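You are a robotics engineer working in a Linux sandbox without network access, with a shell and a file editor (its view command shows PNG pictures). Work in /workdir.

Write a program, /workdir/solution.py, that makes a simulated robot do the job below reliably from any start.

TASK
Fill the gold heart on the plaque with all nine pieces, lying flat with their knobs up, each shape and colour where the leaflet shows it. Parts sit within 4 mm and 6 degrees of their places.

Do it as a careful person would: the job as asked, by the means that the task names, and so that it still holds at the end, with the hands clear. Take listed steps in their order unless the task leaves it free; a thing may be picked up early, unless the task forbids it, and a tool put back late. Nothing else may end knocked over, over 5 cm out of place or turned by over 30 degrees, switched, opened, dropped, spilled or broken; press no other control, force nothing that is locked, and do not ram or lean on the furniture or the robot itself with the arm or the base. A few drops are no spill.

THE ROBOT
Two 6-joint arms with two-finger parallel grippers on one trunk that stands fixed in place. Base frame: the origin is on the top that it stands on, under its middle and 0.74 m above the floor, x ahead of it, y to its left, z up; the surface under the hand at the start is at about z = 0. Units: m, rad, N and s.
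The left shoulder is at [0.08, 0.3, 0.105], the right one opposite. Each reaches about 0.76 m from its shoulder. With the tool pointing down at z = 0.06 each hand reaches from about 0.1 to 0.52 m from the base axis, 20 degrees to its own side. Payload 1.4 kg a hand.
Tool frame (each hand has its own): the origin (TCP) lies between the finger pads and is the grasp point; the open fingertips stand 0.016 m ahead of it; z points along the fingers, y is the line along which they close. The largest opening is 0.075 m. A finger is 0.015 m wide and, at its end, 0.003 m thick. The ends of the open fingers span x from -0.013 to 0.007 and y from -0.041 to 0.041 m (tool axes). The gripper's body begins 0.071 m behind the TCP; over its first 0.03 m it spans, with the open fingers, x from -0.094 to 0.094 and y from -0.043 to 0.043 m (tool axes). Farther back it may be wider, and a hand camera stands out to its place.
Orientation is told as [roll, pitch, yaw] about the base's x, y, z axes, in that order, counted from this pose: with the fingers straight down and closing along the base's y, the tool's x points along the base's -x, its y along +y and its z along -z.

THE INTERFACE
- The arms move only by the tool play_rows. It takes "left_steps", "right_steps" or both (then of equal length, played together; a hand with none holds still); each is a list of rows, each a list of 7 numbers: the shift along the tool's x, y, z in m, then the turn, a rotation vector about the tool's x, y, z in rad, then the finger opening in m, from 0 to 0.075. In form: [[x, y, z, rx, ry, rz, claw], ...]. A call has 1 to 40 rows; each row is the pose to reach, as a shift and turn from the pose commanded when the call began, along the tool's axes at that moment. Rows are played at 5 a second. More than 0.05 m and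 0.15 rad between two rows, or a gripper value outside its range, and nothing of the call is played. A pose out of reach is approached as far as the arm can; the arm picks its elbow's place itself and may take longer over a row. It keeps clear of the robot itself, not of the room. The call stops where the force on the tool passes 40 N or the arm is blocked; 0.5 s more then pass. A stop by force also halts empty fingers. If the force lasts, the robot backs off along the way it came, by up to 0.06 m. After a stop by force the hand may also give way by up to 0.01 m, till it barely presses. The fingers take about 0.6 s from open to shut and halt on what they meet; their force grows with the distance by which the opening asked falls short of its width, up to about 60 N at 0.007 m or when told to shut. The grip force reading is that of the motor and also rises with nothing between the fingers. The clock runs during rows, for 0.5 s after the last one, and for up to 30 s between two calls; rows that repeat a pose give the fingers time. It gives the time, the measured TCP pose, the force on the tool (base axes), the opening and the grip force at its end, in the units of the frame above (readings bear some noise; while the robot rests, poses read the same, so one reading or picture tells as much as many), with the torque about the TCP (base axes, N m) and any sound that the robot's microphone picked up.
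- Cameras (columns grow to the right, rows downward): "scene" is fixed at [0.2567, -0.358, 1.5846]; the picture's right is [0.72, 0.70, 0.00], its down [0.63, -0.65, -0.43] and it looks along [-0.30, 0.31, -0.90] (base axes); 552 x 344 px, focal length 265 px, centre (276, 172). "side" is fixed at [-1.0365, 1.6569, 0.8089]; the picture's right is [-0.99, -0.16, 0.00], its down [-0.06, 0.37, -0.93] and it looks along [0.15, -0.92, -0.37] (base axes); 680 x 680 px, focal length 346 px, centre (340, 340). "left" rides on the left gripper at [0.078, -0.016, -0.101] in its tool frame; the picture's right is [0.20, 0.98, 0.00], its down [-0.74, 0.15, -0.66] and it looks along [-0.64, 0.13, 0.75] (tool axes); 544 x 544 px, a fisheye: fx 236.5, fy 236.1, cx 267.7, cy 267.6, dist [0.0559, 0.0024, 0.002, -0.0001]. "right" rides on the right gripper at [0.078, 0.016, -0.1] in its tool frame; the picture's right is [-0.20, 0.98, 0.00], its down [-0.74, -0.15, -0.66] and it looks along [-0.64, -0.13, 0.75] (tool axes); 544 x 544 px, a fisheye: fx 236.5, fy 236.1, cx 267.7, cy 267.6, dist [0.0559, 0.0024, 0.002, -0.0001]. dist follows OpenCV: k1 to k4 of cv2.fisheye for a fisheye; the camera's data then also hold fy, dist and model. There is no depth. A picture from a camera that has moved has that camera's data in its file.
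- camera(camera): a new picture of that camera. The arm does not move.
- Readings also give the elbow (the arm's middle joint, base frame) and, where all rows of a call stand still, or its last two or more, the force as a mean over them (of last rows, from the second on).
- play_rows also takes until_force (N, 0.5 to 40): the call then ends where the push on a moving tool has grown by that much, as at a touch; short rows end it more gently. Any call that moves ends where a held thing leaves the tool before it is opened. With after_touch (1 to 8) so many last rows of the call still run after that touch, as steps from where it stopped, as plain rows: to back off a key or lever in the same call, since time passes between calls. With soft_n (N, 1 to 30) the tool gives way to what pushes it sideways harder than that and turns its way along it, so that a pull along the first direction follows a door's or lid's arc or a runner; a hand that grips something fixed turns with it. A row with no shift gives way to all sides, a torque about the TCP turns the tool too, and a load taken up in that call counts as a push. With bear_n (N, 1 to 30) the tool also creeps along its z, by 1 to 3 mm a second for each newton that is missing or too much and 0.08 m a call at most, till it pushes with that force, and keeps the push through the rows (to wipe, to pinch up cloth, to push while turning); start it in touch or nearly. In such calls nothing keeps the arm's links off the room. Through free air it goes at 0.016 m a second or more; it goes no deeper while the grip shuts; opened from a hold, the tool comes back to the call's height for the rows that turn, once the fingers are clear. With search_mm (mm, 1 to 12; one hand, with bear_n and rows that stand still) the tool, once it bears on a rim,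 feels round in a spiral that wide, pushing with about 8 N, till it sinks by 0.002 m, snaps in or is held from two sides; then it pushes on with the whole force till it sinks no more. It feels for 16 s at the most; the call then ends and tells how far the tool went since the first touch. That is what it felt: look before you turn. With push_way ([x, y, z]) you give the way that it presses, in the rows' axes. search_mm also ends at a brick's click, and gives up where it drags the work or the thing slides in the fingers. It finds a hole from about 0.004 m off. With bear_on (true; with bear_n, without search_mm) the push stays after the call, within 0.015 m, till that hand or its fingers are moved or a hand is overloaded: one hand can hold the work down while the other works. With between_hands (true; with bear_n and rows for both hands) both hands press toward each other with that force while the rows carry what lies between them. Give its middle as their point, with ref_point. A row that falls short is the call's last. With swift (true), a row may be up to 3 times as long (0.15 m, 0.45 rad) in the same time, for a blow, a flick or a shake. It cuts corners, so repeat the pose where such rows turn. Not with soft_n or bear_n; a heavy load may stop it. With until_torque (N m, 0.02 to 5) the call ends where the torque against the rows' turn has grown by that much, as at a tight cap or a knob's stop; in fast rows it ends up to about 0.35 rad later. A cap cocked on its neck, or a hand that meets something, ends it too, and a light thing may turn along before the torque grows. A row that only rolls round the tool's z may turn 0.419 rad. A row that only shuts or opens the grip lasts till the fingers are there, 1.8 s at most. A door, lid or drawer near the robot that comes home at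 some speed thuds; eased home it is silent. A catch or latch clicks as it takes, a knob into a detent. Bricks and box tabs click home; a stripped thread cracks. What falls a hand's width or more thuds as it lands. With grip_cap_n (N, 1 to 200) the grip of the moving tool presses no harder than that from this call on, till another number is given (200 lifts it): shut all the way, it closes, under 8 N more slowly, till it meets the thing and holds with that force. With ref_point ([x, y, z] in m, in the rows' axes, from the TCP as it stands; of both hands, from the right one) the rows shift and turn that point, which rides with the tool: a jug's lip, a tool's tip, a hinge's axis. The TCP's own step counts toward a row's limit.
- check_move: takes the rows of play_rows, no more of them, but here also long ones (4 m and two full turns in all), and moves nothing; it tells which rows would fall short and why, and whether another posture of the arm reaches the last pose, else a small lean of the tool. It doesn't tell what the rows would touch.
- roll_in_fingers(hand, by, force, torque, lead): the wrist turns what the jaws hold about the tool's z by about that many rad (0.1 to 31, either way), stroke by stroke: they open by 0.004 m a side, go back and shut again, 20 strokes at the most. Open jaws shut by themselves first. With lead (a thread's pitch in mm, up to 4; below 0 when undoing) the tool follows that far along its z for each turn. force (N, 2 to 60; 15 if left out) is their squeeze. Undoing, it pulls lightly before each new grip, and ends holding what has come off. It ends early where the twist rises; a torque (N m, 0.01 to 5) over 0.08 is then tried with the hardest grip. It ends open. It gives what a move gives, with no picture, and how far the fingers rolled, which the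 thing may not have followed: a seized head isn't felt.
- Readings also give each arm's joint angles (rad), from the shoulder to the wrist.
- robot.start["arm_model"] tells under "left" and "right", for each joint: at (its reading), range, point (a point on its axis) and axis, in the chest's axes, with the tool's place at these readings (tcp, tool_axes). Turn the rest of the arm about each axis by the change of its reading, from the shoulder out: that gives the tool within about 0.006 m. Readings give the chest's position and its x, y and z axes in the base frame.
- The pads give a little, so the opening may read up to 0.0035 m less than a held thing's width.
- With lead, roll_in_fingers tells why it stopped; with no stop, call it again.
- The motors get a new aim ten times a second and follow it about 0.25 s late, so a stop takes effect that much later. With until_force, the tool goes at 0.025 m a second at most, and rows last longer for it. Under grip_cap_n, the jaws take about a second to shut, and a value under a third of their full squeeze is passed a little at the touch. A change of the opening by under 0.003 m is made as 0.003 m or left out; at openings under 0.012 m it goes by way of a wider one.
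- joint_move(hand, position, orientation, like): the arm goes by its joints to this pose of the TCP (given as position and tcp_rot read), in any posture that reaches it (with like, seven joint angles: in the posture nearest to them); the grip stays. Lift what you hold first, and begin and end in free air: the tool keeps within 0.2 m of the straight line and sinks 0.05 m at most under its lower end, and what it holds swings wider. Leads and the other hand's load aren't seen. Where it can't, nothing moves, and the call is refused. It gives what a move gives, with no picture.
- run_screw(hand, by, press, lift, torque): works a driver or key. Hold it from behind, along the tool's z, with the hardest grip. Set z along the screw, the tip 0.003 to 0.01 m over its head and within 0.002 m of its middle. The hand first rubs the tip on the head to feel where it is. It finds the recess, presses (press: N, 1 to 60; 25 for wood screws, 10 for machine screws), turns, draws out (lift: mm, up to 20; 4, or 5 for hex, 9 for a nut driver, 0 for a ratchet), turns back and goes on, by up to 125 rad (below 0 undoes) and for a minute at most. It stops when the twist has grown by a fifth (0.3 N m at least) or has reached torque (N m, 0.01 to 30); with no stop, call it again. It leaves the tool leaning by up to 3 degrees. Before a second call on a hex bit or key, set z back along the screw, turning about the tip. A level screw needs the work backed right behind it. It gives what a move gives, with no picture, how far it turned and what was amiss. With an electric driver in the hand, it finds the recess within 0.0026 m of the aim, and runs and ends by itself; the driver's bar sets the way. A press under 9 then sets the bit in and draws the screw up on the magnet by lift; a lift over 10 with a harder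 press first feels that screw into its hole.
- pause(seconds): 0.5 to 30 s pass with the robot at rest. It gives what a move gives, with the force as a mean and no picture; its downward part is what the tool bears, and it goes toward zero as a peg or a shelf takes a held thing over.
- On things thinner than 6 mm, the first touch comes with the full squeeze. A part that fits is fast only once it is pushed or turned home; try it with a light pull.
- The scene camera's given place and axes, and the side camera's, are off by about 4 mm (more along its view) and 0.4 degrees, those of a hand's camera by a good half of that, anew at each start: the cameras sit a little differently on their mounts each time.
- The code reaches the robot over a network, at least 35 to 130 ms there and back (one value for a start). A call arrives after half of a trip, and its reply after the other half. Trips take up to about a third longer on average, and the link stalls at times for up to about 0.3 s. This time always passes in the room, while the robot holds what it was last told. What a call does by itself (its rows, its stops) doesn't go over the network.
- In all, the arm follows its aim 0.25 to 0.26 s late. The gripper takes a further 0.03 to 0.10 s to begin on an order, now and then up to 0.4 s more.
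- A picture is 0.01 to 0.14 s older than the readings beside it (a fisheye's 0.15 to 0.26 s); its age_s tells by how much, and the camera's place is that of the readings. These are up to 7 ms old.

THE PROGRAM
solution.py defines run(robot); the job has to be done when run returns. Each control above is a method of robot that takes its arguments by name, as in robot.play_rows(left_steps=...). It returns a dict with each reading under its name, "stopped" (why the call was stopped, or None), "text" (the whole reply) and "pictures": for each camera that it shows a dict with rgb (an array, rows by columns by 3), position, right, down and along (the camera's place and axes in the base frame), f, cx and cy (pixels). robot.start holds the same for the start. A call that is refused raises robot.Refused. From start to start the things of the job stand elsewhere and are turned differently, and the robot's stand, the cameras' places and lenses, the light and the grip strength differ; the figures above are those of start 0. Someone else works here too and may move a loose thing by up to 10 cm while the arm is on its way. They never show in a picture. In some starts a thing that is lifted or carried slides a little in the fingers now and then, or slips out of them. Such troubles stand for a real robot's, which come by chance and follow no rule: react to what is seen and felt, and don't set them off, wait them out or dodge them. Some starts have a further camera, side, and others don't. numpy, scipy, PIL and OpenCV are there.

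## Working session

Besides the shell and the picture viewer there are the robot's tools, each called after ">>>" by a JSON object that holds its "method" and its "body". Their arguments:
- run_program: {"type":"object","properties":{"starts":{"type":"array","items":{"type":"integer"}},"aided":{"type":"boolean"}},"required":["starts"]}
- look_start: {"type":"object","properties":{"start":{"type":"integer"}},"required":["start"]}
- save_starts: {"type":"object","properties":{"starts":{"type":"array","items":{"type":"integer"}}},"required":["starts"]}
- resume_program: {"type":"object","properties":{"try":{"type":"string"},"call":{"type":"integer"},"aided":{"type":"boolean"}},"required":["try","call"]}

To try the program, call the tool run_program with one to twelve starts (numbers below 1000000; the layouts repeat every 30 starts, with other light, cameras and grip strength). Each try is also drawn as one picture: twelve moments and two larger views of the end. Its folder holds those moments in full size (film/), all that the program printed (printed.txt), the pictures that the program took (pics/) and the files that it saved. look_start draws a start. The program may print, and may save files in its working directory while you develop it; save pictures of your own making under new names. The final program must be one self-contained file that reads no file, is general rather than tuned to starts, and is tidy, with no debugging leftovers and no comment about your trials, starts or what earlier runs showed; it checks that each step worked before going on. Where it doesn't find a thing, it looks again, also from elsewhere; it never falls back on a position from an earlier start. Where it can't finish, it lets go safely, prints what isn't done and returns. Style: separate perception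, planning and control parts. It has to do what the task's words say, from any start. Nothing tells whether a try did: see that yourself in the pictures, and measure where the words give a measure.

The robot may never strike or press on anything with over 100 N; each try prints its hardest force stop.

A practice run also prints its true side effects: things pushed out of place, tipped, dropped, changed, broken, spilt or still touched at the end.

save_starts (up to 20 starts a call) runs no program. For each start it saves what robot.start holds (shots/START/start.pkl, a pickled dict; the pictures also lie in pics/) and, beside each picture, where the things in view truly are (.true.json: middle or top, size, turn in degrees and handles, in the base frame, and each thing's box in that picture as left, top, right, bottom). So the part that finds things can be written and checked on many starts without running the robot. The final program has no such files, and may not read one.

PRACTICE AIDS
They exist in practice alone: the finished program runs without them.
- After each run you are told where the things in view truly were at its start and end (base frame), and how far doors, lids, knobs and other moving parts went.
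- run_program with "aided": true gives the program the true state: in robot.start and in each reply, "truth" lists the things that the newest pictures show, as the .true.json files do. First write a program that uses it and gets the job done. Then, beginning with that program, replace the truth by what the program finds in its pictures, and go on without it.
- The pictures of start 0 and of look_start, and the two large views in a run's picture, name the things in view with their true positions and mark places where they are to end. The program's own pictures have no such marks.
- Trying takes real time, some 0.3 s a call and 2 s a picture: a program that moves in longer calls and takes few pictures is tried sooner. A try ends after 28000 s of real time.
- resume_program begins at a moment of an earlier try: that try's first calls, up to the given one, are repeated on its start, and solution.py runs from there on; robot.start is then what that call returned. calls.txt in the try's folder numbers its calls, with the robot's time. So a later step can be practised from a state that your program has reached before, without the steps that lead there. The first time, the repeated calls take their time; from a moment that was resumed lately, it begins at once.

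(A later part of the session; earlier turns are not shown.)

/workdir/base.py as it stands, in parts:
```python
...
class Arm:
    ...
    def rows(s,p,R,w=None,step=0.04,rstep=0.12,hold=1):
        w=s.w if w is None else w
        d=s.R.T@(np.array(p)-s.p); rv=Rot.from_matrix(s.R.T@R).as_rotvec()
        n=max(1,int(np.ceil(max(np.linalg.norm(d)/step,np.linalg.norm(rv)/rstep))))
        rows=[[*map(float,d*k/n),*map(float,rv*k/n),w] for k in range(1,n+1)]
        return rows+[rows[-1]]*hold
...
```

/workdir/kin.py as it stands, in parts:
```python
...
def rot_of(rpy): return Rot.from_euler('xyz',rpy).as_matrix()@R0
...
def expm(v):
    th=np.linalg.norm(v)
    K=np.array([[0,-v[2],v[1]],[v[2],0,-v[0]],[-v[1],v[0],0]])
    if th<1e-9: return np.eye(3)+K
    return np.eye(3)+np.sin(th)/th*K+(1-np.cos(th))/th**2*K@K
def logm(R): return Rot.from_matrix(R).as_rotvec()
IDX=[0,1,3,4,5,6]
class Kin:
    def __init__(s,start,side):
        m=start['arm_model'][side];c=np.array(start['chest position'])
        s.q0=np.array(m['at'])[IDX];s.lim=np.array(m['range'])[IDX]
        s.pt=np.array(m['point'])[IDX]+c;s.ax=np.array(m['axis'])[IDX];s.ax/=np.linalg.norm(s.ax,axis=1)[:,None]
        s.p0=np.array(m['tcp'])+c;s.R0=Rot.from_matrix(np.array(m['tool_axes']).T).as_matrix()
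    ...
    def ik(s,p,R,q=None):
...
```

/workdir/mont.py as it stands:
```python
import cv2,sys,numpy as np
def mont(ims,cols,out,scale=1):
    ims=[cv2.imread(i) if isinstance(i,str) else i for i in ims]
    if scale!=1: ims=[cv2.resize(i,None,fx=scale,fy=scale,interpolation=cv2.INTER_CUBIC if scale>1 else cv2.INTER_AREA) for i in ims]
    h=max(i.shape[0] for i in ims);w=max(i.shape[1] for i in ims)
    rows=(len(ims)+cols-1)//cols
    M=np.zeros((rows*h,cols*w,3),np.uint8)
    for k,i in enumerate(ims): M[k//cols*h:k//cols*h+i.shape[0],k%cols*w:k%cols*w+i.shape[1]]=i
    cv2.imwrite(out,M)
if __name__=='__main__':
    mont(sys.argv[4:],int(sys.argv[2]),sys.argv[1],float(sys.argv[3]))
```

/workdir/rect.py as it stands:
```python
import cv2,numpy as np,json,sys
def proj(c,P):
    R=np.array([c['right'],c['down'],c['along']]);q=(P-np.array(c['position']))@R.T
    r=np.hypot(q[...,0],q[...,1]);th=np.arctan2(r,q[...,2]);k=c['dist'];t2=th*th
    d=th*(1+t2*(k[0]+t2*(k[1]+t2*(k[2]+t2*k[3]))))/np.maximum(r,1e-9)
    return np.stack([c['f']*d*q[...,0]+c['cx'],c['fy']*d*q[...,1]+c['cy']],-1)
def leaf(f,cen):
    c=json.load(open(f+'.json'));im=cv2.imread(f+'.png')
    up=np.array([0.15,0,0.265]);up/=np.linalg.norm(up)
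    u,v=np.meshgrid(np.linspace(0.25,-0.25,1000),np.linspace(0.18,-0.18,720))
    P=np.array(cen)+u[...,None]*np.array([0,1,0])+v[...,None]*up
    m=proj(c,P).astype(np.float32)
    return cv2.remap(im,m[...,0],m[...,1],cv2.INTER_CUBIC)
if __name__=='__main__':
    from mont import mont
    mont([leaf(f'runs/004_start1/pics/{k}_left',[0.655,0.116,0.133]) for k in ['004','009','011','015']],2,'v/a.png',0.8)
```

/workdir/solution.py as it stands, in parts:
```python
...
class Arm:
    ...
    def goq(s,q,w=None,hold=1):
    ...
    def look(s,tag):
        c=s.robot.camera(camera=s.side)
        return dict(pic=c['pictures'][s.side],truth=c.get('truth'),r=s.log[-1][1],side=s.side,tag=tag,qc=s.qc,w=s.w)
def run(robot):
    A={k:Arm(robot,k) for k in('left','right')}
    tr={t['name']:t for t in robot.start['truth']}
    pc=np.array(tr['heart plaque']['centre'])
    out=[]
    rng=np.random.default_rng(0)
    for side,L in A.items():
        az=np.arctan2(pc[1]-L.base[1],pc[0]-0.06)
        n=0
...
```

View /workdir/v/a.png

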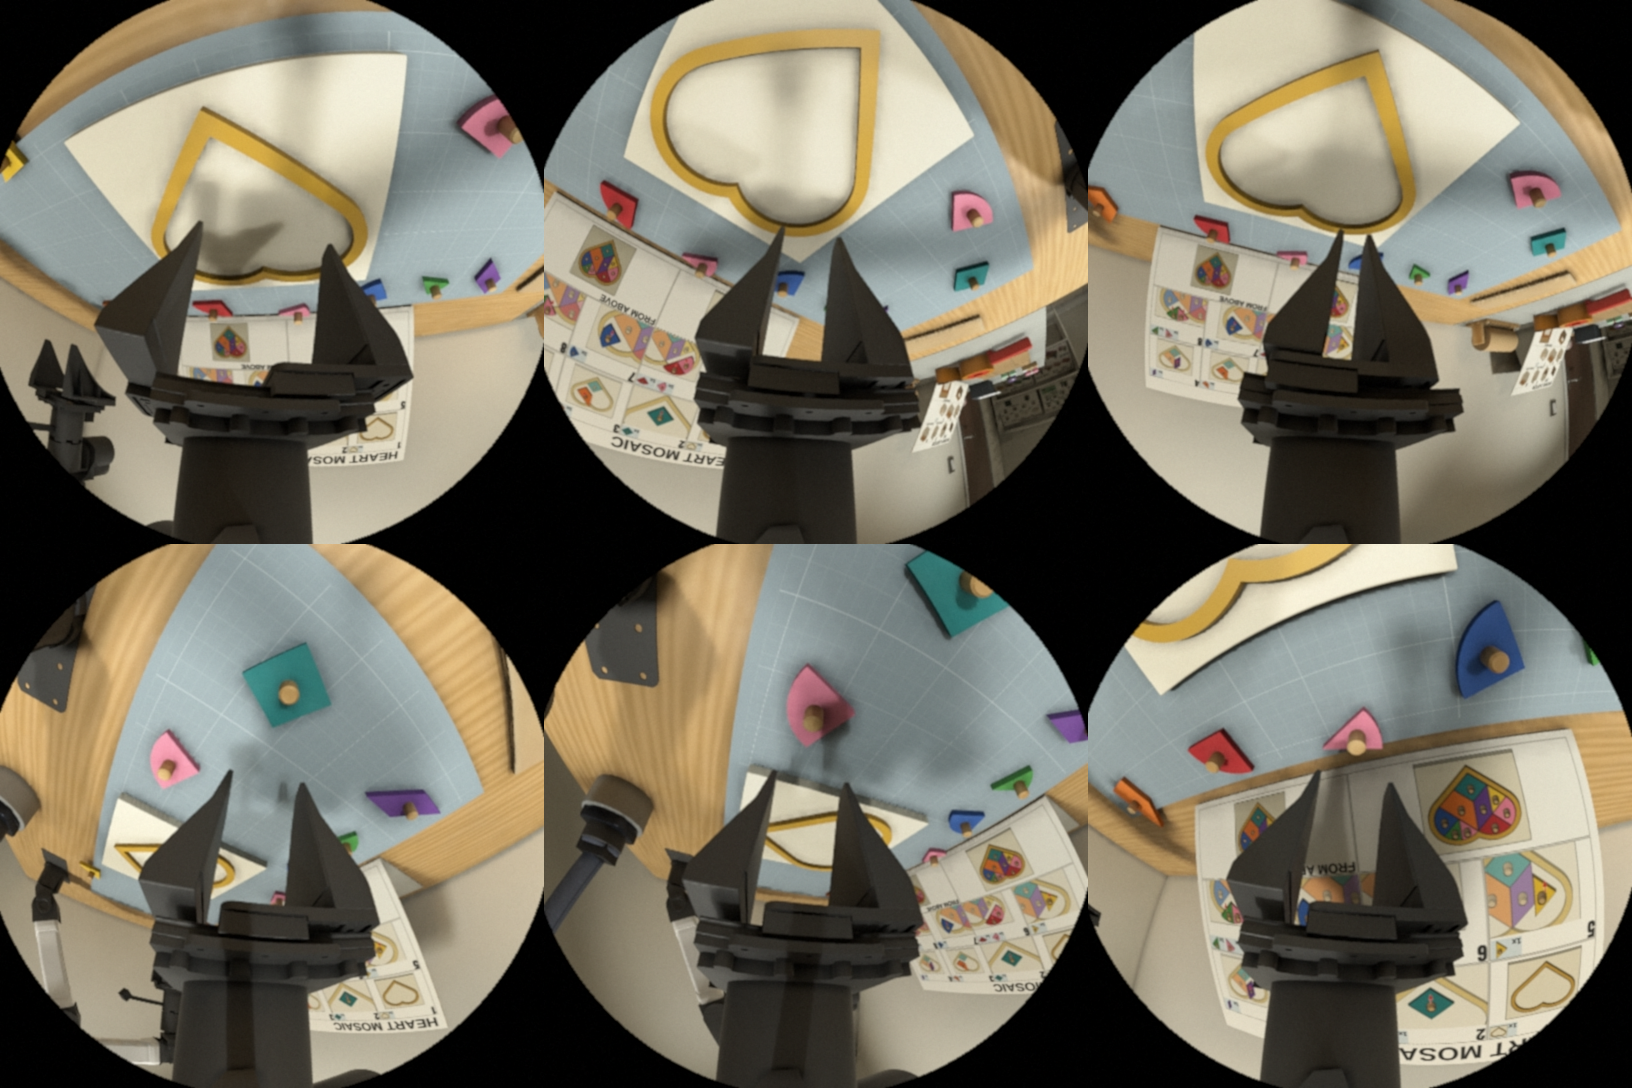

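```bash
cd /workdir; cat > col.py <<'E'
import json,cv2,numpy as np,pickle,collections
from rect import proj
np.set_printoptions(precision=2,suppress=True,linewidth=200)
HUE={'teal':(165,200),'orange':(10,34),'purple':(255,305),'yellow':(40,60),'red':(345,368),'pink':(320,358),'blue':(205,240),'green':(85,145)}
D=collections.defaultdict(list)
for s in range(30):
    st=pickle.load(open(f'shots/{s}/start.pkl','rb'))
    T={x['name']:x for c in ['scene','left','right','side'] for x in json.load(open(f'shots/{s}/pics/000_{c}.true.json'))['things']}
    for side in('left','right'):
        c=st['pictures'][side];im=c['rgb'].astype(np.float32)
        b=np.array(T['heart mosaic project board']['centre'])
        def samp(cen,hx,hy,z):
            u,v=np.meshgrid(np.linspace(-hx,hx,80),np.linspace(-hy,hy,80))
            P=np.stack([cen[0]+u,cen[1]+v,z+0*u],-1).reshape(-1,3);m=proj(c,P)
            ok=(np.hypot(m[:,0]-268,m[:,1]-268)<275)&(m.min(1)>0)&(m.max(1)<543)&((m[:,1]<225)|(m[:,0]<90)|(m[:,0]>430))
            m=m[ok].astype(int);return im[m[:,1],m[:,0]]
        px=samp(b,0.15,0.36,0.009);px=px[(px[:,2]>px[:,0]*0.95)&(px.sum(1)<690)]
        mat=np.median(px,0)
        px=samp(T['heart plaque']['centre'],0.09,0.09,0.02)
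        wh=np.percentile(px,70,axis=0) if len(px)>2000 else np.zeros(3)
        gr=np.median(im[450:520,220:300].reshape(-1,3),0)
        print(s,side[0],'mat',mat,'white',wh,wh/mat,'grip',gr) if s<12 else None
        px=px[(px[:,2]<0.55*px[:,0])] if len(px) else px
        if len(px)>200: D['gold'].append(np.percentile(px,60,axis=0)/mat)
        if wh.max()<250 and wh.max()>0: D['white'].append(wh/mat)
        px=samp([0.12,0.3 if side=='left' else -0.45],0.02,0.1,0)
        px=samp(b+[0.,0.43 if side=='left' else -0.45,0],0.1,0.02,0)
        if len(px)>500: D['wood'].append(np.median(px,0)/mat)
        for n,t in T.items():
            if 'piece' not in n: continue
            px=samp(t['centre'],0.04,0.04,0.016)
            if len(px)<5000: continue
            pn=px/mat*np.array([0.6,0.68,0.74])
            hsv=cv2.cvtColor(pn[None].astype(np.float32),cv2.COLOR_RGB2HSV)[0]
            lo,hi=HUE[n.split()[0]]
            k=(((hsv[:,0]-lo)%360)<hi-lo)&(hsv[:,1]>(0.62 if n[0] in'oyr' else 0.4 if n[0] in 'tbg' else 0.27))
            if k.sum()>200:
                p=px[k];v=p.sum(1);p=p[v>np.percentile(v,50)]
                D[n].append(np.median(p,0)/mat)
for n,v in D.items():
    v=np.array(v);l=np.log(v);u=l[:,0]-l[:,1];w=l[:,2]-l[:,1]
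    print(n,len(v),np.median(v,0),'rg',np.percentile(u,[0,10,50,90,100]),'bg',np.percentile(w,[0,10,50,90,100]),'g',np.percentile(v[:,1],[0,50,100]))
E
python3 col.py 2>&1 | grep -v -i warn
```

```text
0 l mat [176. 184. 191.] white [255. 255. 246.] [1.45 1.39 1.29] grip [44. 40. 37.]
0 r mat [195. 207. 211.] white [0. 0. 0.] [0. 0. 0.] grip [52. 47. 41.]
1 l mat [154. 171. 176.] white [244. 245. 228.] [1.58 1.43 1.3 ] grip [46. 44. 40.]
1 r mat [177. 186. 186.] white [0. 0. 0.] [0. 0. 0.] grip [55. 49. 41.]
2 l mat [153.  173.5 190. ] white [229. 231. 225.] [1.5  1.33 1.18] grip [43. 43. 41.]
2 r mat [156. 178. 192.] white [0. 0. 0.] [0. 0. 0.] grip [45. 45. 42.]
3 l mat [139. 149. 154.] white [0. 0. 0.] [0. 0. 0.] grip [42. 39. 36.]
3 r mat [162. 165. 163.] white [0. 0. 0.] [0. 0. 0.] grip [44. 38. 31.]
4 l mat [ 82.  91. 111.] white [0. 0. 0.] [0. 0. 0.] grip [44. 37. 30.]
4 r mat [144. 146. 137.] white [0. 0. 0.] [0. 0. 0.] grip [32. 26. 19.]
5 l mat [151. 160. 161.] white [0. 0. 0.] [0. 0. 0.] grip [44. 41. 37.]
5 r mat [170. 180. 185.] white [0. 0. 0.] [0. 0. 0.] grip [40. 36. 31.]
6 l mat [181. 190. 191.] white [0. 0. 0.] [0. 0. 0.] grip [51. 47. 42.]
6 r mat [161. 170. 173.] white [0. 0. 0.] [0. 0. 0.] grip [38. 32. 26.]
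7 l mat [156. 171. 184.] white [0. 0. 0.] [0. 0. 0.] grip [48. 47. 46.]
7 r mat [169. 180. 190.] white [0. 0. 0.] [0. 0. 0.] grip [40. 36. 31.]
8 l mat [145. 154. 151.] white [236. 227. 200.] [1.63 1.47 1.32] grip [38. 35. 30.]
8 r mat [154. 171. 172.] white [0. 0. 0.] [0. 0. 0.] grip [35. 34. 28.]
9 l mat [185. 194. 195.] white [0. 0. 0.] [0. 0. 0.] grip [55. 51. 47.]
9 r mat [151. 161. 162.] white [0. 0. 0.] [0. 0. 0.] grip [34. 30. 24.]
10 l mat [177. 204. 222.] white [0. 0. 0.] [0. 0. 0.] grip [52. 53. 52.]
10 r mat [159. 179. 189.] white [0. 0. 0.] [0. 0. 0.] grip [39. 38. 35.]
11 l mat [160. 181. 191.] white [0. 0. 0.] [0. 0. 0.] grip [45. 45. 43.]
11 r mat [178. 195. 206.] white [0. 0. 0.] [0. 0. 0.] grip [41. 39. 34.]
gold 38 [1.37 1.03 0.43] rg [0.16 0.28 0.29 0.3  0.41] bg [-1.17 -0.91 -0.88 -0.82 -0.8 ] g [0.8  1.03 1.97]
wood 60 [1.16 0.88 0.58] rg [0.22 0.25 0.28 0.34 0.4 ] bg [-0.68 -0.48 -0.4  -0.36 -0.2 ] g [0.44 0.88 1.81]
green wedge piece 24 [0.55 0.88 0.46] rg [-0.5  -0.49 -0.47 -0.44 -0.43] bg [-0.68 -0.67 -0.65 -0.63 -0.62] g [0.68 0.88 1.01]
red quarter piece 32 [1.19 0.37 0.36] rg [1.12 1.15 1.17 1.19 1.2 ] bg [-0.05 -0.03 -0.02  0.    0.01] g [0.3  0.37 0.44]
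pink wedge piece 29 [1.38 0.82 0.9 ] rg [0.51 0.51 0.53 0.54 0.57] bg [0.09 0.09 0.1  0.12 0.13] g [0.7  0.82 0.92]
white 13 [1.62 1.46 1.3 ] rg [0.1  0.1  0.11 0.12 0.12] bg [-0.13 -0.13 -0.12 -0.1  -0.1 ] g [1.16 1.46 1.57]
pink quarter piece 5 [1.56 0.89 1.01] rg [0.49 0.51 0.55 0.56 0.57] bg [0.1  0.11 0.11 0.13 0.13] g [0.84 0.89 0.96]
orange long piece 18 [1.46 0.78 0.34] rg [0.59 0.59 0.63 0.66 0.67] bg [-0.9  -0.87 -0.83 -0.78 -0.76] g [0.71 0.78 0.82]
purple slanted piece 8 [0.86 0.55 0.96] rg [0.45 0.45 0.46 0.48 0.49] bg [0.55 0.57 0.58 0.63 0.64] g [0.43 0.55 0.61]
teal square piece 10 [0.43 0.88 0.85] rg [-0.76 -0.75 -0.73 -0.71 -0.69] bg [-0.04 -0.04 -0.03 -0.02 -0.02] g [0.63 0.88 0.97]
blue quarter piece 7 [0.43 0.59 0.92] rg [-0.33 -0.33 -0.32 -0.3  -0.29] bg [0.42 0.44 0.45 0.46 0.46] g [0.55 0.59 0.71]
yellow triangle piece 1 [1.36 1.14 0.37] rg [0.17 0.17 0.17 0.17 0.17] bg [-1.12 -1.12 -1.12 -1.12 -1.12] g [1.14 1.14 1.14]
```

```bash
cd /workdir; cat > vis0.py <<'E'
import numpy as np,cv2
from kin import *
CH={'mat':(0,0),'white':(0.11,-0.12),'gold':(0.29,-0.88),'wood':(0.28,-0.40),'green':(-0.47,-0.65),'red':(1.17,-0.02),'pink':(0.54,0.10),
'orange':(0.63,-0.83),'purple':(0.46,0.58),'teal':(-0.73,-0.03),'blue':(-0.32,0.45),'yellow':(0.17,-1.12),'knob':(0.33,-0.52)}
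def T_(R,p):
    T=np.eye(4);T[:3,:3]=R;T[:3,3]=p;return T
def inv(T): return T_(T[:3,:3].T,-T[:3,:3].T@T[:3,3])
def app(T,P): return P@T[:3,:3].T+T[:3,3]
def twist(x): return T_(expm(x[3:]),x[:3])
def untwist(T): return np.r_[T[:3,3],logm(T[:3,:3])]
def planar(x,y,z,a): return T_(expm(np.array([0,0,a])),[x,y,z])
def chroma(px):
    l=np.log(np.maximum(px,1e-2));return np.stack([l[...,0]-l[...,1],l[...,2]-l[...,1]],-1)
def mat_colour(pic):
    px=pic['rgb'][30:230,130:420].reshape(-1,3).astype(np.float32);c=chroma(px)
    k=(np.abs(c[:,0]+0.05)<0.2)&(np.abs(c[:,1]-0.02)<0.2)&(px.max(1)<250)&(px.min(1)>80)
    px,c=px[k],c[k];b=c[:,1]-c[:,0]
    return np.median(px[b>np.percentile(b,90)-0.1],0)
class View:
    def __init__(s,pic,mat):
        s.raw=pic['rgb'];s.img=(pic['rgb']/mat).astype(np.float32)
        s.f=np.array([pic['f'],pic['fy']]);s.c=np.array([pic['cx'],pic['cy']]);s.k=np.array(pic['dist'])
        s.T=T_(Rot.from_matrix(np.array([pic['right'],pic['down'],pic['along']]).T).as_matrix(),pic['position'])
        sm=cv2.GaussianBlur(s.img,(0,0),1.0);s.ch=chroma(sm)
        dark=(sm.max(2)<0.5)&(np.linalg.norm(s.ch-[0.15,-0.15],axis=2)<0.25)|(sm.max(2)<0.08)
        dark=cv2.morphologyEx(dark.astype(np.uint8),cv2.MORPH_OPEN,np.ones((4,4),np.uint8))
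        n,lab=cv2.connectedComponents(dark)
        keep={lab[500,260],lab[2,2],lab[2,-3],lab[-3,2],lab[-3,-3]}-{0}
        s.block=cv2.dilate(np.isin(lab,list(keep)).astype(np.uint8),np.ones((7,7),np.uint8))
    def proj(s,q):
        r=np.hypot(q[...,0],q[...,1]);th=np.arctan2(r,q[...,2]);k=s.k;t2=th*th
        d=th*(1+t2*(k[0]+t2*(k[1]+t2*(k[2]+t2*k[3]))))/np.maximum(r,1e-9)
        return q[...,:2]*d[...,None]*s.f+s.c
    def rays(s,uv):
        m=(uv-s.c)/s.f;d=np.linalg.norm(m,axis=-1);th=d.copy();k=s.k
        for _ in range(8):
            t2=th*th;th=d/(1+t2*(k[0]+t2*(k[1]+t2*(k[2]+t2*k[3]))))
        return np.concatenate([m*(np.sin(th)/np.maximum(d,1e-9))[...,None],np.cos(th)[...,None]],-1)
    def at(s,im,uv,**kw):
        uv=uv.astype(np.float32);return cv2.remap(im,uv[...,0],uv[...,1],cv2.INTER_LINEAR,**kw)
def seg(a,b,n):
    a,b=np.array(a),np.array(b);t=np.linspace(0,1,n+2)[1:-1,None];d=(b-a)/np.linalg.norm(b-a)
    return a+t*(b-a),np.tile([d[1],-d[0]],(n,1))
def arc(c,r,a0,a1,n):
    t=np.linspace(a0,a1,n+2)[1:-1];N=np.c_[np.cos(t),np.sin(t)];return np.array(c)+r*N,N
def cat(L): return tuple(np.concatenate(x) for x in zip(*L))
def heart(a,y0,o):
    d=a/2**.5;r=a+o;tip=(0,y0-o*2**.5);e=(d+r/2**.5,y0+3*d-r/2**.5);c=np.arccos(-d/r)
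    return cat([seg(tip,e,36),arc((d,y0+3*d),r,-np.pi/4,c,50),arc((-d,y0+3*d),r,np.pi-c,1.25*np.pi,50),seg((-e[0],e[1]),tip,36)])
def edges(PN,z,drop,col,flip=False):
    P,N=PN;n=len(P)
    return np.c_[P,np.full(n,z)],np.c_[N,np.zeros(n)]*(-1 if flip else 1),np.full(n,drop),np.tile(CH[col],(n,1))
def plaque_model(a=0.05,y0=-0.078,oi=0.0,oo=0.010,h=0.006,half=0.105):
    sq=cat([seg(p,q,30) for p,q in zip(np.array([(-1,-1),(1,-1),(1,1),(-1,1)])*half,np.array([(1,-1),(1,1),(-1,1),(-1,-1)])*half)])
    return cat([edges(heart(a,y0,oi),h,h,'gold',True),edges(heart(a,y0,oo),h,h,'gold'),edges(sq,0,0.02-h,'white')])
def measure(v,T,M,rng,block=None):
    P,N,drop,col=M
    tan=np.cross([0,0,1.],N) if P.shape==N.shape else None
    uv=v.proj(app(T,P));t=v.proj(app(T,P+1e-4*tan))-uv;t/=np.linalg.norm(t,axis=1)[:,None]
    n=np.c_[t[:,1],-t[:,0]];n*=np.sign(((v.proj(app(T,P+1e-4*N))-uv)*n).sum(1))[:,None]
    side=((v.proj(app(T,P-drop[:,None]*[0,0,1]))-uv)*n).sum(1)
    return search(v,uv,n,t,side,col,rng,block)
def search(v,uv,n,t,side,col,rng,block=None):
    S=np.arange(-rng-3,rng+3.01,0.5)
    G=uv[:,None]+S[None,:,None]*n[:,None]
    I=sum(v.at(v.img,G+k*t[:,None]) for k in(-1.2,0,1.2))/3
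    bl=v.at(v.block if block is None else block,G,borderValue=1,borderMode=cv2.BORDER_CONSTANT)>0
    D=I[:,8:-4]-I[:,4:-8]+0.5*(I[:,9:-3]-I[:,3:-9])
    D=I[:,7:-5]-I[:,5:-7]+0.7*(I[:,8:-4]-I[:,4:-8])
    inner=I[:,1:-11];outer=I[:,10:-2]
    g=np.linalg.norm(D,axis=2)
    m=np.exp(-0.5*(np.linalg.norm(chroma(inner)-col[:,None],axis=2)/0.17)**2)
    pol=np.where(side[:,None]>1.5,D.sum(2)<0,True)
    peak=np.zeros_like(g,bool);peak[:,1:-1]=(g[:,1:-1]>=g[:,:-2])&(g[:,1:-1]>g[:,2:])
    s=S[6:-6]
    rel=g/(np.linalg.norm(inner,axis=2)+0.3)
    sc=np.minimum(rel,0.25)*m*pol*peak*~bl[:,6:-6]*~bl[:,1:-11]*(rel>0.05)*np.exp(-0.5*(s/rng)**2)
    j=np.clip(sc.argmax(1),1,len(s)-2);i=np.arange(len(j))
    a,b,c=g[i,j-1],g[i,j],g[i,j+1]
    off=s[j]+0.25*(a-c)/np.minimum(a-2*b+c,-1e-6)
    ok=sc[i,j]>0.015
    w=ok*np.where((side>0.2)&(side<2.5),0.3,1.0)
    off=np.where(ok,off,0)
    return dict(uv=uv+off[:,None]*n,n=n,w=w,off=off,side=side,vis=~bl[:,len(S)//2])
def fit(v,T,M,sched,sig=None,block=None,T0=None):
    T0=T if T0 is None else T0
    W=np.zeros(6) if sig is None else 1/np.array(sig)**2
    for rng in sched:
        m=measure(v,T,M,rng,block);P=M[0]
        for it in range(4):
            f=lambda T:((v.proj(app(T,P))-m['uv'])*m['n']).sum(1)
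            r=f(T);J=np.stack([(f(T@twist(e*1e-5))-r)/1e-5 for e in np.eye(6)],1)
            c=max(0.5,rng/(3+it))
            w=m['w']/(1+(r/c)**2)**2/c**2
            dx=-np.linalg.solve(J.T@(J*w[:,None])+np.diag(W+1e-3),J.T@(w*r)+W*untwist(inv(T0)@T))
            T=T@twist(dx)
    m['r']=f(T);m['q']=((np.abs(m['r'])<1)&(m['w']>0)).sum()/max(m['vis'].sum(),1)
    return T,m
def draw(v,T,M,m,sc=2,im=None):
    if im is None: im=cv2.resize(v.raw[...,::-1],None,fx=sc,fy=sc,interpolation=cv2.INTER_CUBIC)
    uv=v.proj(app(T,M[0]))
    for p,w,r in zip(uv,m['w'],m['r']):
        q=tuple(np.round(((p+0.5)*sc-0.5)*16).astype(int).tolist())
        cv2.circle(im,q,16,(0,255,0) if w>0 and abs(r)<1 else (0,0,255) if w>0 else (255,0,0),-1,cv2.LINE_AA,4)
    return im
E
cat > cal1.py <<'E'
import pickle,sys
from vis0 import *
from mont import mont
from scipy.optimize import least_squares
np.set_printoptions(precision=2,suppress=True,linewidth=200)
def gold_init(v,Tw,M):
    best=None
    Tc=inv(v.T)@Tw
    g=(np.linalg.norm(v.ch-CH['gold'],axis=2)<0.22).astype(np.float32);g=cv2.GaussianBlur(g,(0,0),3)
    mid=np.c_[heart(0.05,-0.078,0.005)[0],np.full(172,0.006)]
    D=np.stack(np.meshgrid(np.arange(-0.03,0.031,0.003),np.arange(-0.03,0.031,0.003)),-1).reshape(-1,1,2)
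    for yaw in(-0.08,0,0.08):
      for z in(-0.01,0,0.01):
        T=Tc@planar(0,0,z,yaw)
        sc=v.at(g,v.proj(app(T,mid+np.concatenate([D,0*D[...,:1]],-1)))).mean(1)
        j=sc.argmax()
        if best is None or sc[j]>best[0]: best=(sc[j],T@planar(*D[j,0],0,0))
    return best[1]
if __name__=='__main__':
  par=dict(a=0.05,y0=-0.078,oi=0.0,oo=0.010,h=0.006)
  items=[]
  for run in sys.argv[1:]:
    out,log,st=pickle.load(open(run+'/out.pkl','rb'))
    t=[x for x in st['truth'] if x['name']=='heart plaque'][0]
    Tw=planar(*t['centre'][:2],0.023,np.radians(t['yaw']))
    for o in out:
        if o['tag']!='plaque': continue
        v=View(o['pic'],mat_colour(st['pictures'][o['side']]))
        items.append([v,gold_init(v,Tw,None),Tw,o,run])
  for rnd in range(4):
    M=plaque_model(**par);ms=[]
    for it in items:
        it[1],m=fit(it[0],it[1],M,[14,10,6,4,3] if rnd<2 else [3,2]);ms.append(m)
    print([round(m['q'],2) for m in ms])
    keys=list(par)
    keys.remove('oi')
    H=np.zeros((4,4));g=np.zeros(4);rs=[]
    for it,m in zip(items,ms):
        v,T=it[:2]
        f=lambda T,P:((v.proj(app(T,P))-m['uv'])*m['n']).sum(1)
        r=f(T,M[0]);J=np.stack([(f(T@twist(e*1e-5),M[0])-r)/1e-5 for e in np.eye(6)],1)
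        K=np.stack([(f(T,plaque_model(**{**par,k:par[k]+1e-5})[0])-r)/1e-5 for k in keys],1)
        w=np.sqrt(m['w']/(1+(r/(2 if rnd<2 else 0.6))**2)**2)[:,None];J=J*w;K=K*w;rr=r*w[:,0]
        K=K-J@np.linalg.lstsq(J,K,rcond=None)[0]
        H+=K.T@K;g+=K.T@rr;rs.append(r[m['w']>0])
    for k,d in zip(keys,-np.linalg.solve(H,g)): par[k]+=d
    print({k:round(x*1000,2) for k,x in par.items()},np.median(np.abs(np.concatenate(rs))))
  mont([draw(items[i][0],items[i][1],M,ms[i])[:700] for i in(0,5,17,20)],2,'v/a.png',0.8)
  pickle.dump([(it[1],it[2],it[0].T,{k:x for k,x in it[3].items() if k!='pic'},it[4],m['q']) for it,m in zip(items,ms)],open('cal1.pkl','wb'))
E
for r in 24 28 14; do python3 cal1.py runs/006_start$r | tail -2; cp cal1.pkl cal1_$r.pkl; done
```

```text
[np.float64(0.99), np.float64(0.99), np.float64(1.0), np.float64(1.0), np.float64(0.99), np.float64(1.0), np.float64(1.0), np.float64(1.0), np.float64(1.0), np.float64(0.99), np.float64(0.99), np.float64(1.0), np.float64(1.0), np.float64(0.97), np.float64(0.91), np.float64(1.0), np.float64(0.99), np.float64(0.98), np.float64(0.95), np.float64(1.0), np.float64(0.97), np.float64(0.99), np.float64(1.0), np.float64(0.99), np.float64(0.98), np.float64(0.97), np.float64(0.92), np.float64(0.99)]
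{'a': np.float64(48.41), 'y0': np.float64(-75.58), 'oi': 0.0, 'oo': np.float64(11.22), 'h': np.float64(7.08)} 0.08259596834802677
[np.float64(0.99), np.float64(0.95), np.float64(0.99), np.float64(1.0), np.float64(0.99), np.float64(0.99), np.float64(1.0), np.float64(0.95), np.float64(0.99), np.float64(0.99), np.float64(1.0), np.float64(0.94), np.float64(0.99), np.float64(0.96), np.float64(0.99), np.float64(1.0), np.float64(0.94), np.float64(0.94), np.float64(0.98), np.float64(0.96), np.float64(0.97), np.float64(0.97), np.float64(0.99), np.float64(1.0), np.float64(1.0), np.float64(0.99), np.float64(0.99), np.float64(0.96)]
{'a': np.float64(48.34), 'y0': np.float64(-75.56), 'oi': 0.0, 'oo': np.float64(11.18), 'h': np.float64(7.17)} 0.09207141476630727
[np.float64(0.99), np.float64(0.97), np.float64(0.96), np.float64(1.0), np.float64(0.98), np.float64(0.99), np.float64(0.99), np.float64(0.95), np.float64(0.99), np.float64(1.0), np.float64(0.99), np.float64(0.97), np.float64(1.0), np.float64(0.99), np.float64(0.98), np.float64(0.99), np.float64(0.91), np.float64(1.0), np.float64(0.99), np.float64(0.99), np.float64(0.99), np.float64(0.99), np.float64(0.99), np.float64(0.96), np.float64(1.0), np.float64(0.98), np.float64(0.97), np.float64(0.99)]
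{'a': np.float64(48.36), 'y0': np.float64(-75.57), 'oi': 0.0, 'oo': np.float64(11.2), 'h': np.float64(7.09)} 0.09657398329935758
```

View /workdir/v/a.png

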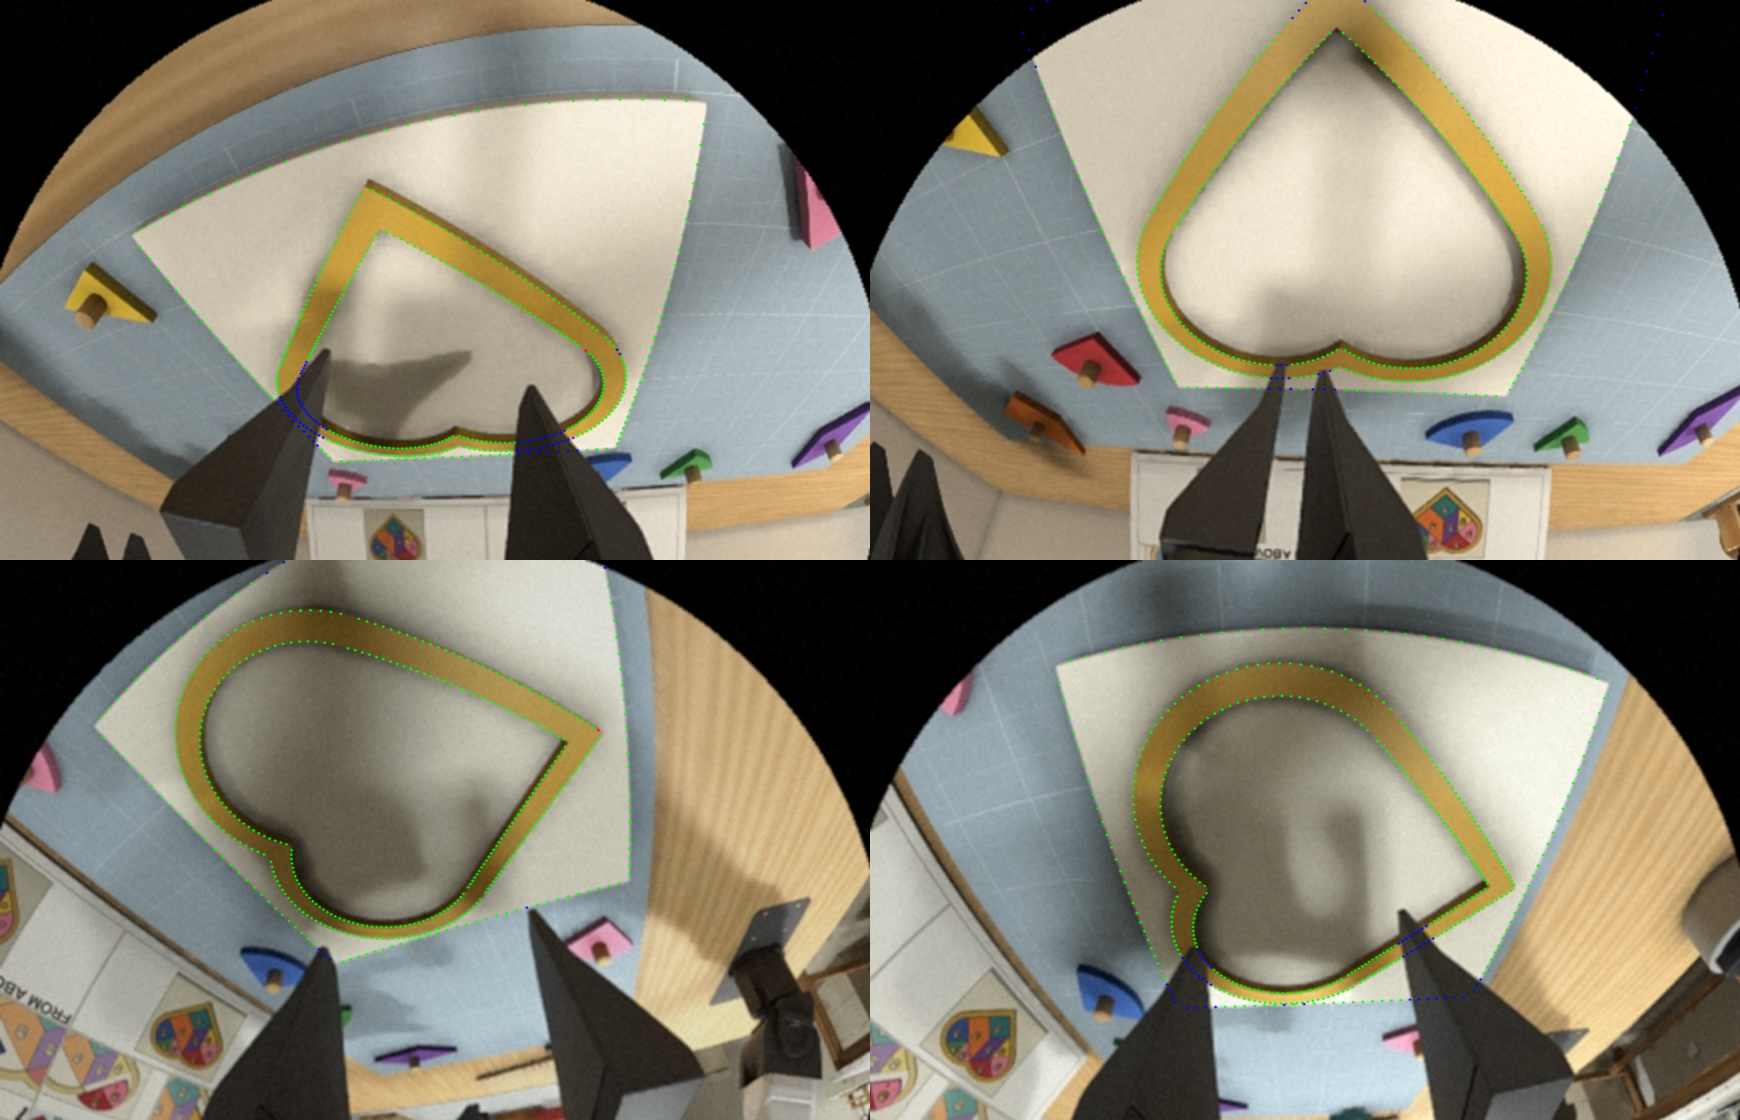

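```bash
cd /workdir; sed -i "s/keys.remove('oi')/pass/; s/np.zeros((4,4));g=np.zeros(4)/np.zeros((5,5));g=np.zeros(5)/; s/par=dict(a=0.05,y0=-0.078,oi=0.0,oo=0.010,h=0.006)/par=dict(a=0.048,y0=-0.075,oi=0.0005,oo=0.0115,h=0.007)/; s/print(\[round.*$/pass/" cal1.py; sed -i 's/heart(0.05,-0.078,0.005)/heart(0.048,-0.075,0.006)/; s/0.023,np/0.022,np/' cal1.py; for r in 24 28 14; do python3 cal1.py runs/006_start$r | tail -1; cp cal1.pkl cal1_$r.pkl; done
cat > cal2.py <<'E'
import pickle,sys
from vis0 import *
from scipy.optimize import least_squares
np.set_printoptions(precision=1,suppress=True,linewidth=200)
for r in (24,28,14):
    D=pickle.load(open(f'cal1_{r}.pkl','rb'))
    st=pickle.load(open(f'runs/006_start{r}/out.pkl','rb'))[2]
    for side in('left','right'):
        k=Kin(st,side);rows=[]
        for Tcp,Tw,Tcam,o,run,qq in D:
            if o['side']!=side: continue
            Tt=T_(rot_of(o['r'][side+'_tcp_rot']),o['r'][side+'_position'])
            q=k.ik(Tt[:3,3],Tt[:3,:3],np.array(o['r'][side+'_joint angles'])[IDX])
            mount=inv(Tt)@Tcam
            true=Tw@inv(Tcp)@inv(mount)
            qt=k.ik(true[:3,3],true[:3,:3],q)
            rows.append((q,qt,o['qc'],mount,true,Tt))
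            if r==24: print(side,'q',q*1000,'true-read',(qt-q)*1000,'read-cmd',(q-o['qc'])*1000,'dp',(true-Tt)[:3,3]*1000)
        d=np.array([b-a for a,b,*_ in rows])*1000
        print(r,side,'mean',d.mean(0),'sd',d.std(0),untwist(rows[0][3])*1000,np.std([untwist(x[3]) for x in rows],0)*1000)
E
python3 cal2.py
```

```text
{'a': np.float64(48.1), 'y0': np.float64(-75.01), 'oi': np.float64(0.45), 'oo': np.float64(11.66), 'h': np.float64(7.09)} 0.07592174136224131
{'a': np.float64(48.05), 'y0': np.float64(-75.01), 'oi': np.float64(0.43), 'oo': np.float64(11.6), 'h': np.float64(7.16)} 0.08413716563439366
{'a': np.float64(48.06), 'y0': np.float64(-75.0), 'oi': np.float64(0.44), 'oo': np.float64(11.63), 'h': np.float64(7.09)} 0.09059797546820969
left q [ 630.   104.3 1909.   867.7 1694.8  427.1] true-read [ 36.  -31.3  21.8 -23.2  48.4  25.4] read-cmd [ -0.4  22.4 -13.   14.1 -14.2 -13.3] dp [-2.  -4.   4.3]
left q [ 437.2  238.8 1604.5 1235.2 1707.2 1181.5] true-read [ 31.7 -38.8  33.3 -47.6  50.9  20.7] read-cmd [  3.2 -14.8  16.3 -11.3  -0.4 -16.4] dp [ 2.2 -3.6  3.3]
left q [ 693.5   72.6 1797.4 1088.7 1953.4 1103.7] true-read [ 41.7 -24.8   9.2 -13.7  52.6  48.5] read-cmd [ -4.   20.4 -14.9  11.7 -21.8   9.4] dp [-0.7 -6.3  6.7]
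left q [ 817.1  369.5 1476.  1276.8 1565.7 -903.6] true-read [ 39.7 -21.9  20.7 -44.1  55.7  59.1] read-cmd [ -5.6 -13.   10.4  -5.5   9.5  12.3] dp [-1.3 -7.8  3.5]
left q [  594.2   335.5  1510.7  1326.8  1207.1 -1635.2] true-read [ 42.1 -30.4  28.5 -52.3  62.2  63.4] read-cmd [  5.2  22.  -11.8 -11.4  22.7  21.9] dp [-0.5 -4.8  2.2]
left q [ 575.9  334.9 1558.5 1017.9 1693.8  545.5] true-read [ 35.7 -32.3  29.3 -41.9  51.3  16.6] read-cmd [  4.5 -14.6 -12.4  12.3 -15.3 -15.6] dp [-0.3 -6.4  4.6]
left q [ 645.1  457.6 1274.2 1227.7 1462.6 -605.3] true-read [ 32.3 -33.9  34.  -53.8  58.   54. ] read-cmd [ -5.7 -17.1  17.5 -14.5  13.2  14.9] dp [-0.  -6.4  5. ]
left q [ 663.4  268.9 1616.9 1001.7 1635.2  250. ] true-read [ 34.3 -24.5  17.8 -34.1  52.9  18.4] read-cmd [ -4.1  24.7 -14.2  14.1 -13.1 -13.9] dp [ 0.4 -6.   4.5]
left q [ 613.7  122.5 1771.4 1150.6 1879.5 1272. ] true-read [ 41.7 -30.7  21.1 -33.5  51.7  21.5] read-cmd [  3.8  18.3 -11.7 -10.9 -15.3 -13.7] dp [ 0.6 -6.1  4.8]
left q [ 706.1  167.4 1668.6 1148.  1867.8 1047. ] true-read [ 37.4 -26.9  21.1 -30.2  61.2  48.8] read-cmd [ -6.3 -10.7  13.    8.3  11.3  18.7] dp [ 1.1 -5.1  4.4]
left q [ 810.6  310.1 1496.8 1202.7 1394.1 -977.3] true-read [ 41.3 -24.4  22.8 -46.   62.1  56.5] read-cmd [ -5.7 -17.9  19.3 -12.3  13.   19.8] dp [-1.7 -6.7  3.5]
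left q [ 667.2  300.5 1674.2  853.5 1458.9 -291.3] true-read [ 40.  -26.4  25.2 -35.6  55.2  22.1] read-cmd [  2.4  24.9 -15.1  13.4 -11.7 -12.8] dp [-3.  -6.6  3.6]
left q [ 713.1  287.9 1565.4 1039.4 1771.4  622.3] true-read [ 35.8 -21.8  19.9 -39.5  55.3  23.5] read-cmd [ -4.6  24.1  18.6 -12.  -13.3 -14.2] dp [ 0.8 -7.3  4. ]
left q [ 522.2  664.7 1046.4 1425.1 1582.4  339.3] true-read [ 29.5 -38.   55.  -71.1  60.4  41.6] read-cmd [ -0.3 -29.2  35.  -24.2  15.8  13.7] dp [ 3.4 -5.9 -0.6]
24 left mean [ 37.1 -29.   25.7 -40.5  55.6  37.1] sd [ 4.   5.3 10.2 13.6  4.4 16.8] [  78.3  -16.6  -99.7 -602.  -489.9 1301.6] [0.2 0.3 0.2 1.3 1.2 2.1]
right q [ 1006.4   744.1   916.9  1265.2  1194.4 -1012.6] true-read [ -0.9  15.1 -23.7  41.1  37.5 -19.8] read-cmd [  0.6 -19.4  16.3  12.9  10.8  13.2] dp [ 3.7 -7.5 -2.3]
right q [ 955.6  774.9  732.8 1332.6 1547.1  -53.8] true-read [  8.9   0.1   1.4  18.5  32.2 -29. ] read-cmd [  5.  -19.4   9.6 -13.7 -12.7 -14.9] dp [-0.7 -5.2 -0.9]
right q [ 915.8  701.  1008.1 1123.1 1476.1 -276. ] true-read [ 6.8  9.5 -6.1 37.6 40.7 -7.6] read-cmd [ 3.3 21.4 -6.2 13.1 10.3 14.5] dp [-1.7 -8.6 -3.6]
right q [ 915.7  828.   798.4 1230.5 1474.6 -324.1] true-read [  6.4   9.7 -15.8  29.5  35.6 -18.4] read-cmd [  4.1 -14.4  12.9  -9.5   1.5  10.9] dp [ 0.4 -5.3 -0.9]
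right q [1033.8  829.2  784.3 1248.7 1338.8 -699.8] true-read [ -1.8  11.5 -15.7  33.3  38.5 -15.3] read-cmd [ -5.9   6.5  -3.  -11.7  10.   11.9] dp [ 4.4 -8.1 -2.4]
right q [ 983.7  845.7  686.9 1380.2 1671.5  462.5] true-read [ 11.1   7.4 -12.3  22.5  34.7 -26.1] read-cmd [  6.6 -15.8   5.3  -4.4 -12.3 -16.1] dp [-0.8 -4.1 -0.5]
right q [ 913.4  874.2  681.1 1266.8 1719.7  451.5] true-read [  9.4   6.   -8.2  38.   34.7 -12.2] read-cmd [ -0.5  -7.1  -5.1  21.2 -12.5  10.9] dp [-3.7 -7.3 -1.6]
right q [ 947.9  645.1 1068.6 1084.4 1474.7 -262.4] true-read [  0.4   4.7  -3.4  25.2  38.2 -12.4] read-cmd [ -5.9  27.6 -17.3  16.9  15.9  17.9] dp [ 2.4 -8.1 -2.1]
right q [ 942.   938.6  597.9 1362.8 1403.5 -646.2] true-read [  4.4  18.9 -31.7  32.4  37.7  -9.2] read-cmd [  3.9  -9.8   8.8 -17.   11.8  17. ] dp [ 2.1 -4.7 -1.3]
right q [ 941.3  859.1  725.2 1155.5 1466.6 -213. ] true-read [  7.3   7.4  -5.7  28.3  30.9 -30.4] read-cmd [  6.1  30.4 -17.3  20.2 -12.2 -17.6] dp [-1.1 -6.  -3.6]
right q [ 935.   755.6  989.8 1049.7 1423.9 -360.1] true-read [  5.8   9.8  -8.   34.6  38.4 -11.7] read-cmd [  5.8  34.5 -14.9  17.2  11.5  13. ] dp [-0.7 -7.8 -3.9]
right q [ 870.8  736.6 1033.3  976.9 1624.2  127.2] true-read [  9.    6.2  -3.   21.5  30.6 -26.9] read-cmd [  5.3  28.2  -8.8  10.9 -13.1 -18.5] dp [-1.7 -4.8 -2.9]
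right q [1005.1  736.1  861.8 1342.8 1272.3 -997.4] true-read [ -3.5  16.1 -26.5  38.2  40.9 -12.1] read-cmd [ -5.8 -17.   23.3 -19.   10.7  14.4] dp [ 5.5 -7.9 -1.3]
right q [ 966.6  594.2 1110.5 1138.6 1677.3  317.5] true-read [ 10.4   2.5   1.6  17.8  32.  -28.1] read-cmd [  7.   28.2 -12.2  14.5 -13.1 -18.8] dp [-1.3 -5.2 -1.8]
24 right mean [  5.3   8.9 -11.2  29.9  35.9 -18.5] sd [4.7 5.  9.9 7.5 3.4 7.8] [  77.3   16.  -100.4 -514.1 -633.1 1688.9] [0.2 0.4 0.3 2.1 1.3 1.6]
28 left mean [-6.9  3.  -8.5 16.4  4.2 -5.9] sd [ 4.1  3.9  5.4  4.2  5.4 12. ] [  77.8  -17.1  -99.4 -604.5 -490.5 1300. ] [0.3 0.5 0.3 2.1 1.8 4.2]
28 right mean [ -9.8  33.9 -28.8  50.8  35.8  33.3] sd [ 3.3  5.1  9.   9.5  5.1 13.1] [  78.7   16.4 -100.7 -514.9 -633.3 1687.8] [0.3 0.3 0.3 2.8 2.  3.7]
14 left mean [ 27.9 -38.6  50.7 -63.5   6.7 -16.1] sd [ 3.9 12.7 26.3 21.3  2.6 13.2] [  78.3  -16.7 -100.1 -599.6 -487.  1302.5] [0.2 0.3 0.4 1.6 1.6 1.5]
14 right mean [  9.7 -15.   15.9 -28.7  -4.1  -6.1] sd [ 3.7  4.2  7.5  8.1  6.1 19. ] [  78.    16.6 -100.9 -516.2 -632.1 1689.2] [0.3 0.3 0.1 1.6 1.2 2.2]
```

```bash
cd /workdir; python3 - <<'E'
s=open('body.py').read()
open('armdev.py','w').write(s[:s.index('def run(')])
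E
cat > body.py <<'E'
def run(robot):
    L=Arm(robot,'left')
    tr={t['name']:t for t in robot.start['truth']}
    pc=np.array(tr['heart plaque']['centre'])
    out=[]
    az=np.arctan2(pc[1]-L.base[1],pc[0]-0.06)
    q=L.ok(np.r_[pc[:2],0.075]+[0.03,-0.02,0],rot_of([0,-0.1,az]))
    L.goq(q,w=0.013);out.append(L.look((-1,0)))
    for j,(db,s) in enumerate([(4,1.5),(24,1.5),(15,1.5),(12,2),(13,3),(14,5)]):
        sg=-1 if j==1 else 1
        q=q.copy();q[j]+=sg*(db+15)/1000;L.goq(q);out.append(L.look((j,0)))
        for k in range(8):
            q=q.copy();q[j]+=sg*s/1000;L.goq(q,hold=0);out.append(L.look((j,1)))
        q=q.copy();q[j]-=sg*(2*db-5*s)/1000;L.goq(q,hold=0);out.append(L.look((j,2)))
        for k in range(17):
            q=q.copy();q[j]-=sg*s/1000;L.goq(q,hold=0);out.append(L.look((j,3)))
        q=q.copy();q[j]+=sg*db/1000;L.goq(q,hold=0);out.append(L.look((j,4)))
    for k in range(4):
        L.goq(q,hold=10);out.append(L.look((6,4)))
    pickle.dump((out,L.log,robot.start),open('out.pkl','wb'))
E
cat kin.py armdev.py body.py > solution.py
```

```text
(no output)
```

>>> {"method": "run_program", "body": {"starts": [24], "aided": true}}

```text
start 24: the program ran to its end; ended at 155 s after 346 calls; force stops 0; side effects: none; picture: runs/007_start24/film.png
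truly, at the start (base frame, m): heart plaque middle [0.339, 0.094, 0.019], turned -90.0 degrees; teal square piece middle [0.267, 0.438, 0.021], turned -80.0 degrees; orange long piece middle [0.346, -0.201, 0.021], turned 153.0 degrees; purple slanted piece middle [0.46, 0.465, 0.021], turned -117.0 degrees; yellow triangle piece middle [0.247, -0.182, 0.021], turned 33.0 degrees; red quarter piece middle [0.511, 0.034, 0.021], turned 62.0 degrees; pink quarter piece middle [0.248, 0.28, 0.021], turned -13.0 degrees; blue quarter piece middle [0.505, 0.296, 0.021], turned 0.0 degrees; green wedge piece middle [0.375, 0.247, 0.021], turned 161.0 degrees; pink wedge piece middle [0.359, -0.087, 0.021], turned 158.0 degrees; heart mosaic project board middle [0.384, 0.094, 0.005], turned -90.0 degrees; cardboard base middle [0.264, 0.586, 0.005], turned 92.0 degrees; heart mosaic leaflet middle [0.676, 0.072, 0.133], turned -91.0 degrees; caddy shell middle [0.412, 0.094, -0.261], turned -90.0 degrees; desk caddy project board middle [0.372, 0.094, -0.28], turned -90.0 degrees
truly, at the end (base frame, m): heart plaque middle [0.339, 0.094, 0.019], turned -90.0 degrees; teal square piece middle [0.267, 0.438, 0.021], turned -80.0 degrees; orange long piece middle [0.346, -0.201, 0.021], turned 153.0 degrees; purple slanted piece middle [0.46, 0.465, 0.021], turned -117.0 degrees; yellow triangle piece middle [0.247, -0.182, 0.021], turned 33.0 degrees; red quarter piece middle [0.511, 0.034, 0.021], turned 62.0 degrees; pink quarter piece middle [0.248, 0.28, 0.021], turned -13.0 degrees; blue quarter piece middle [0.505, 0.296, 0.021], turned 0.0 degrees; green wedge piece middle [0.375, 0.247, 0.021], turned 161.0 degrees; pink wedge piece middle [0.359, -0.087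, 0.021], turned 158.0 degrees; heart mosaic project board middle [0.384, 0.094, 0.005], turned -90.0 degrees; heart mosaic leaflet middle [0.676, 0.072, 0.133], turned -91.0 degrees; caddy shell middle [0.412, 0.094, -0.261], turned -90.0 degrees; desk caddy project board middle [0.372, 0.094, -0.28], turned -90.0 degrees
```

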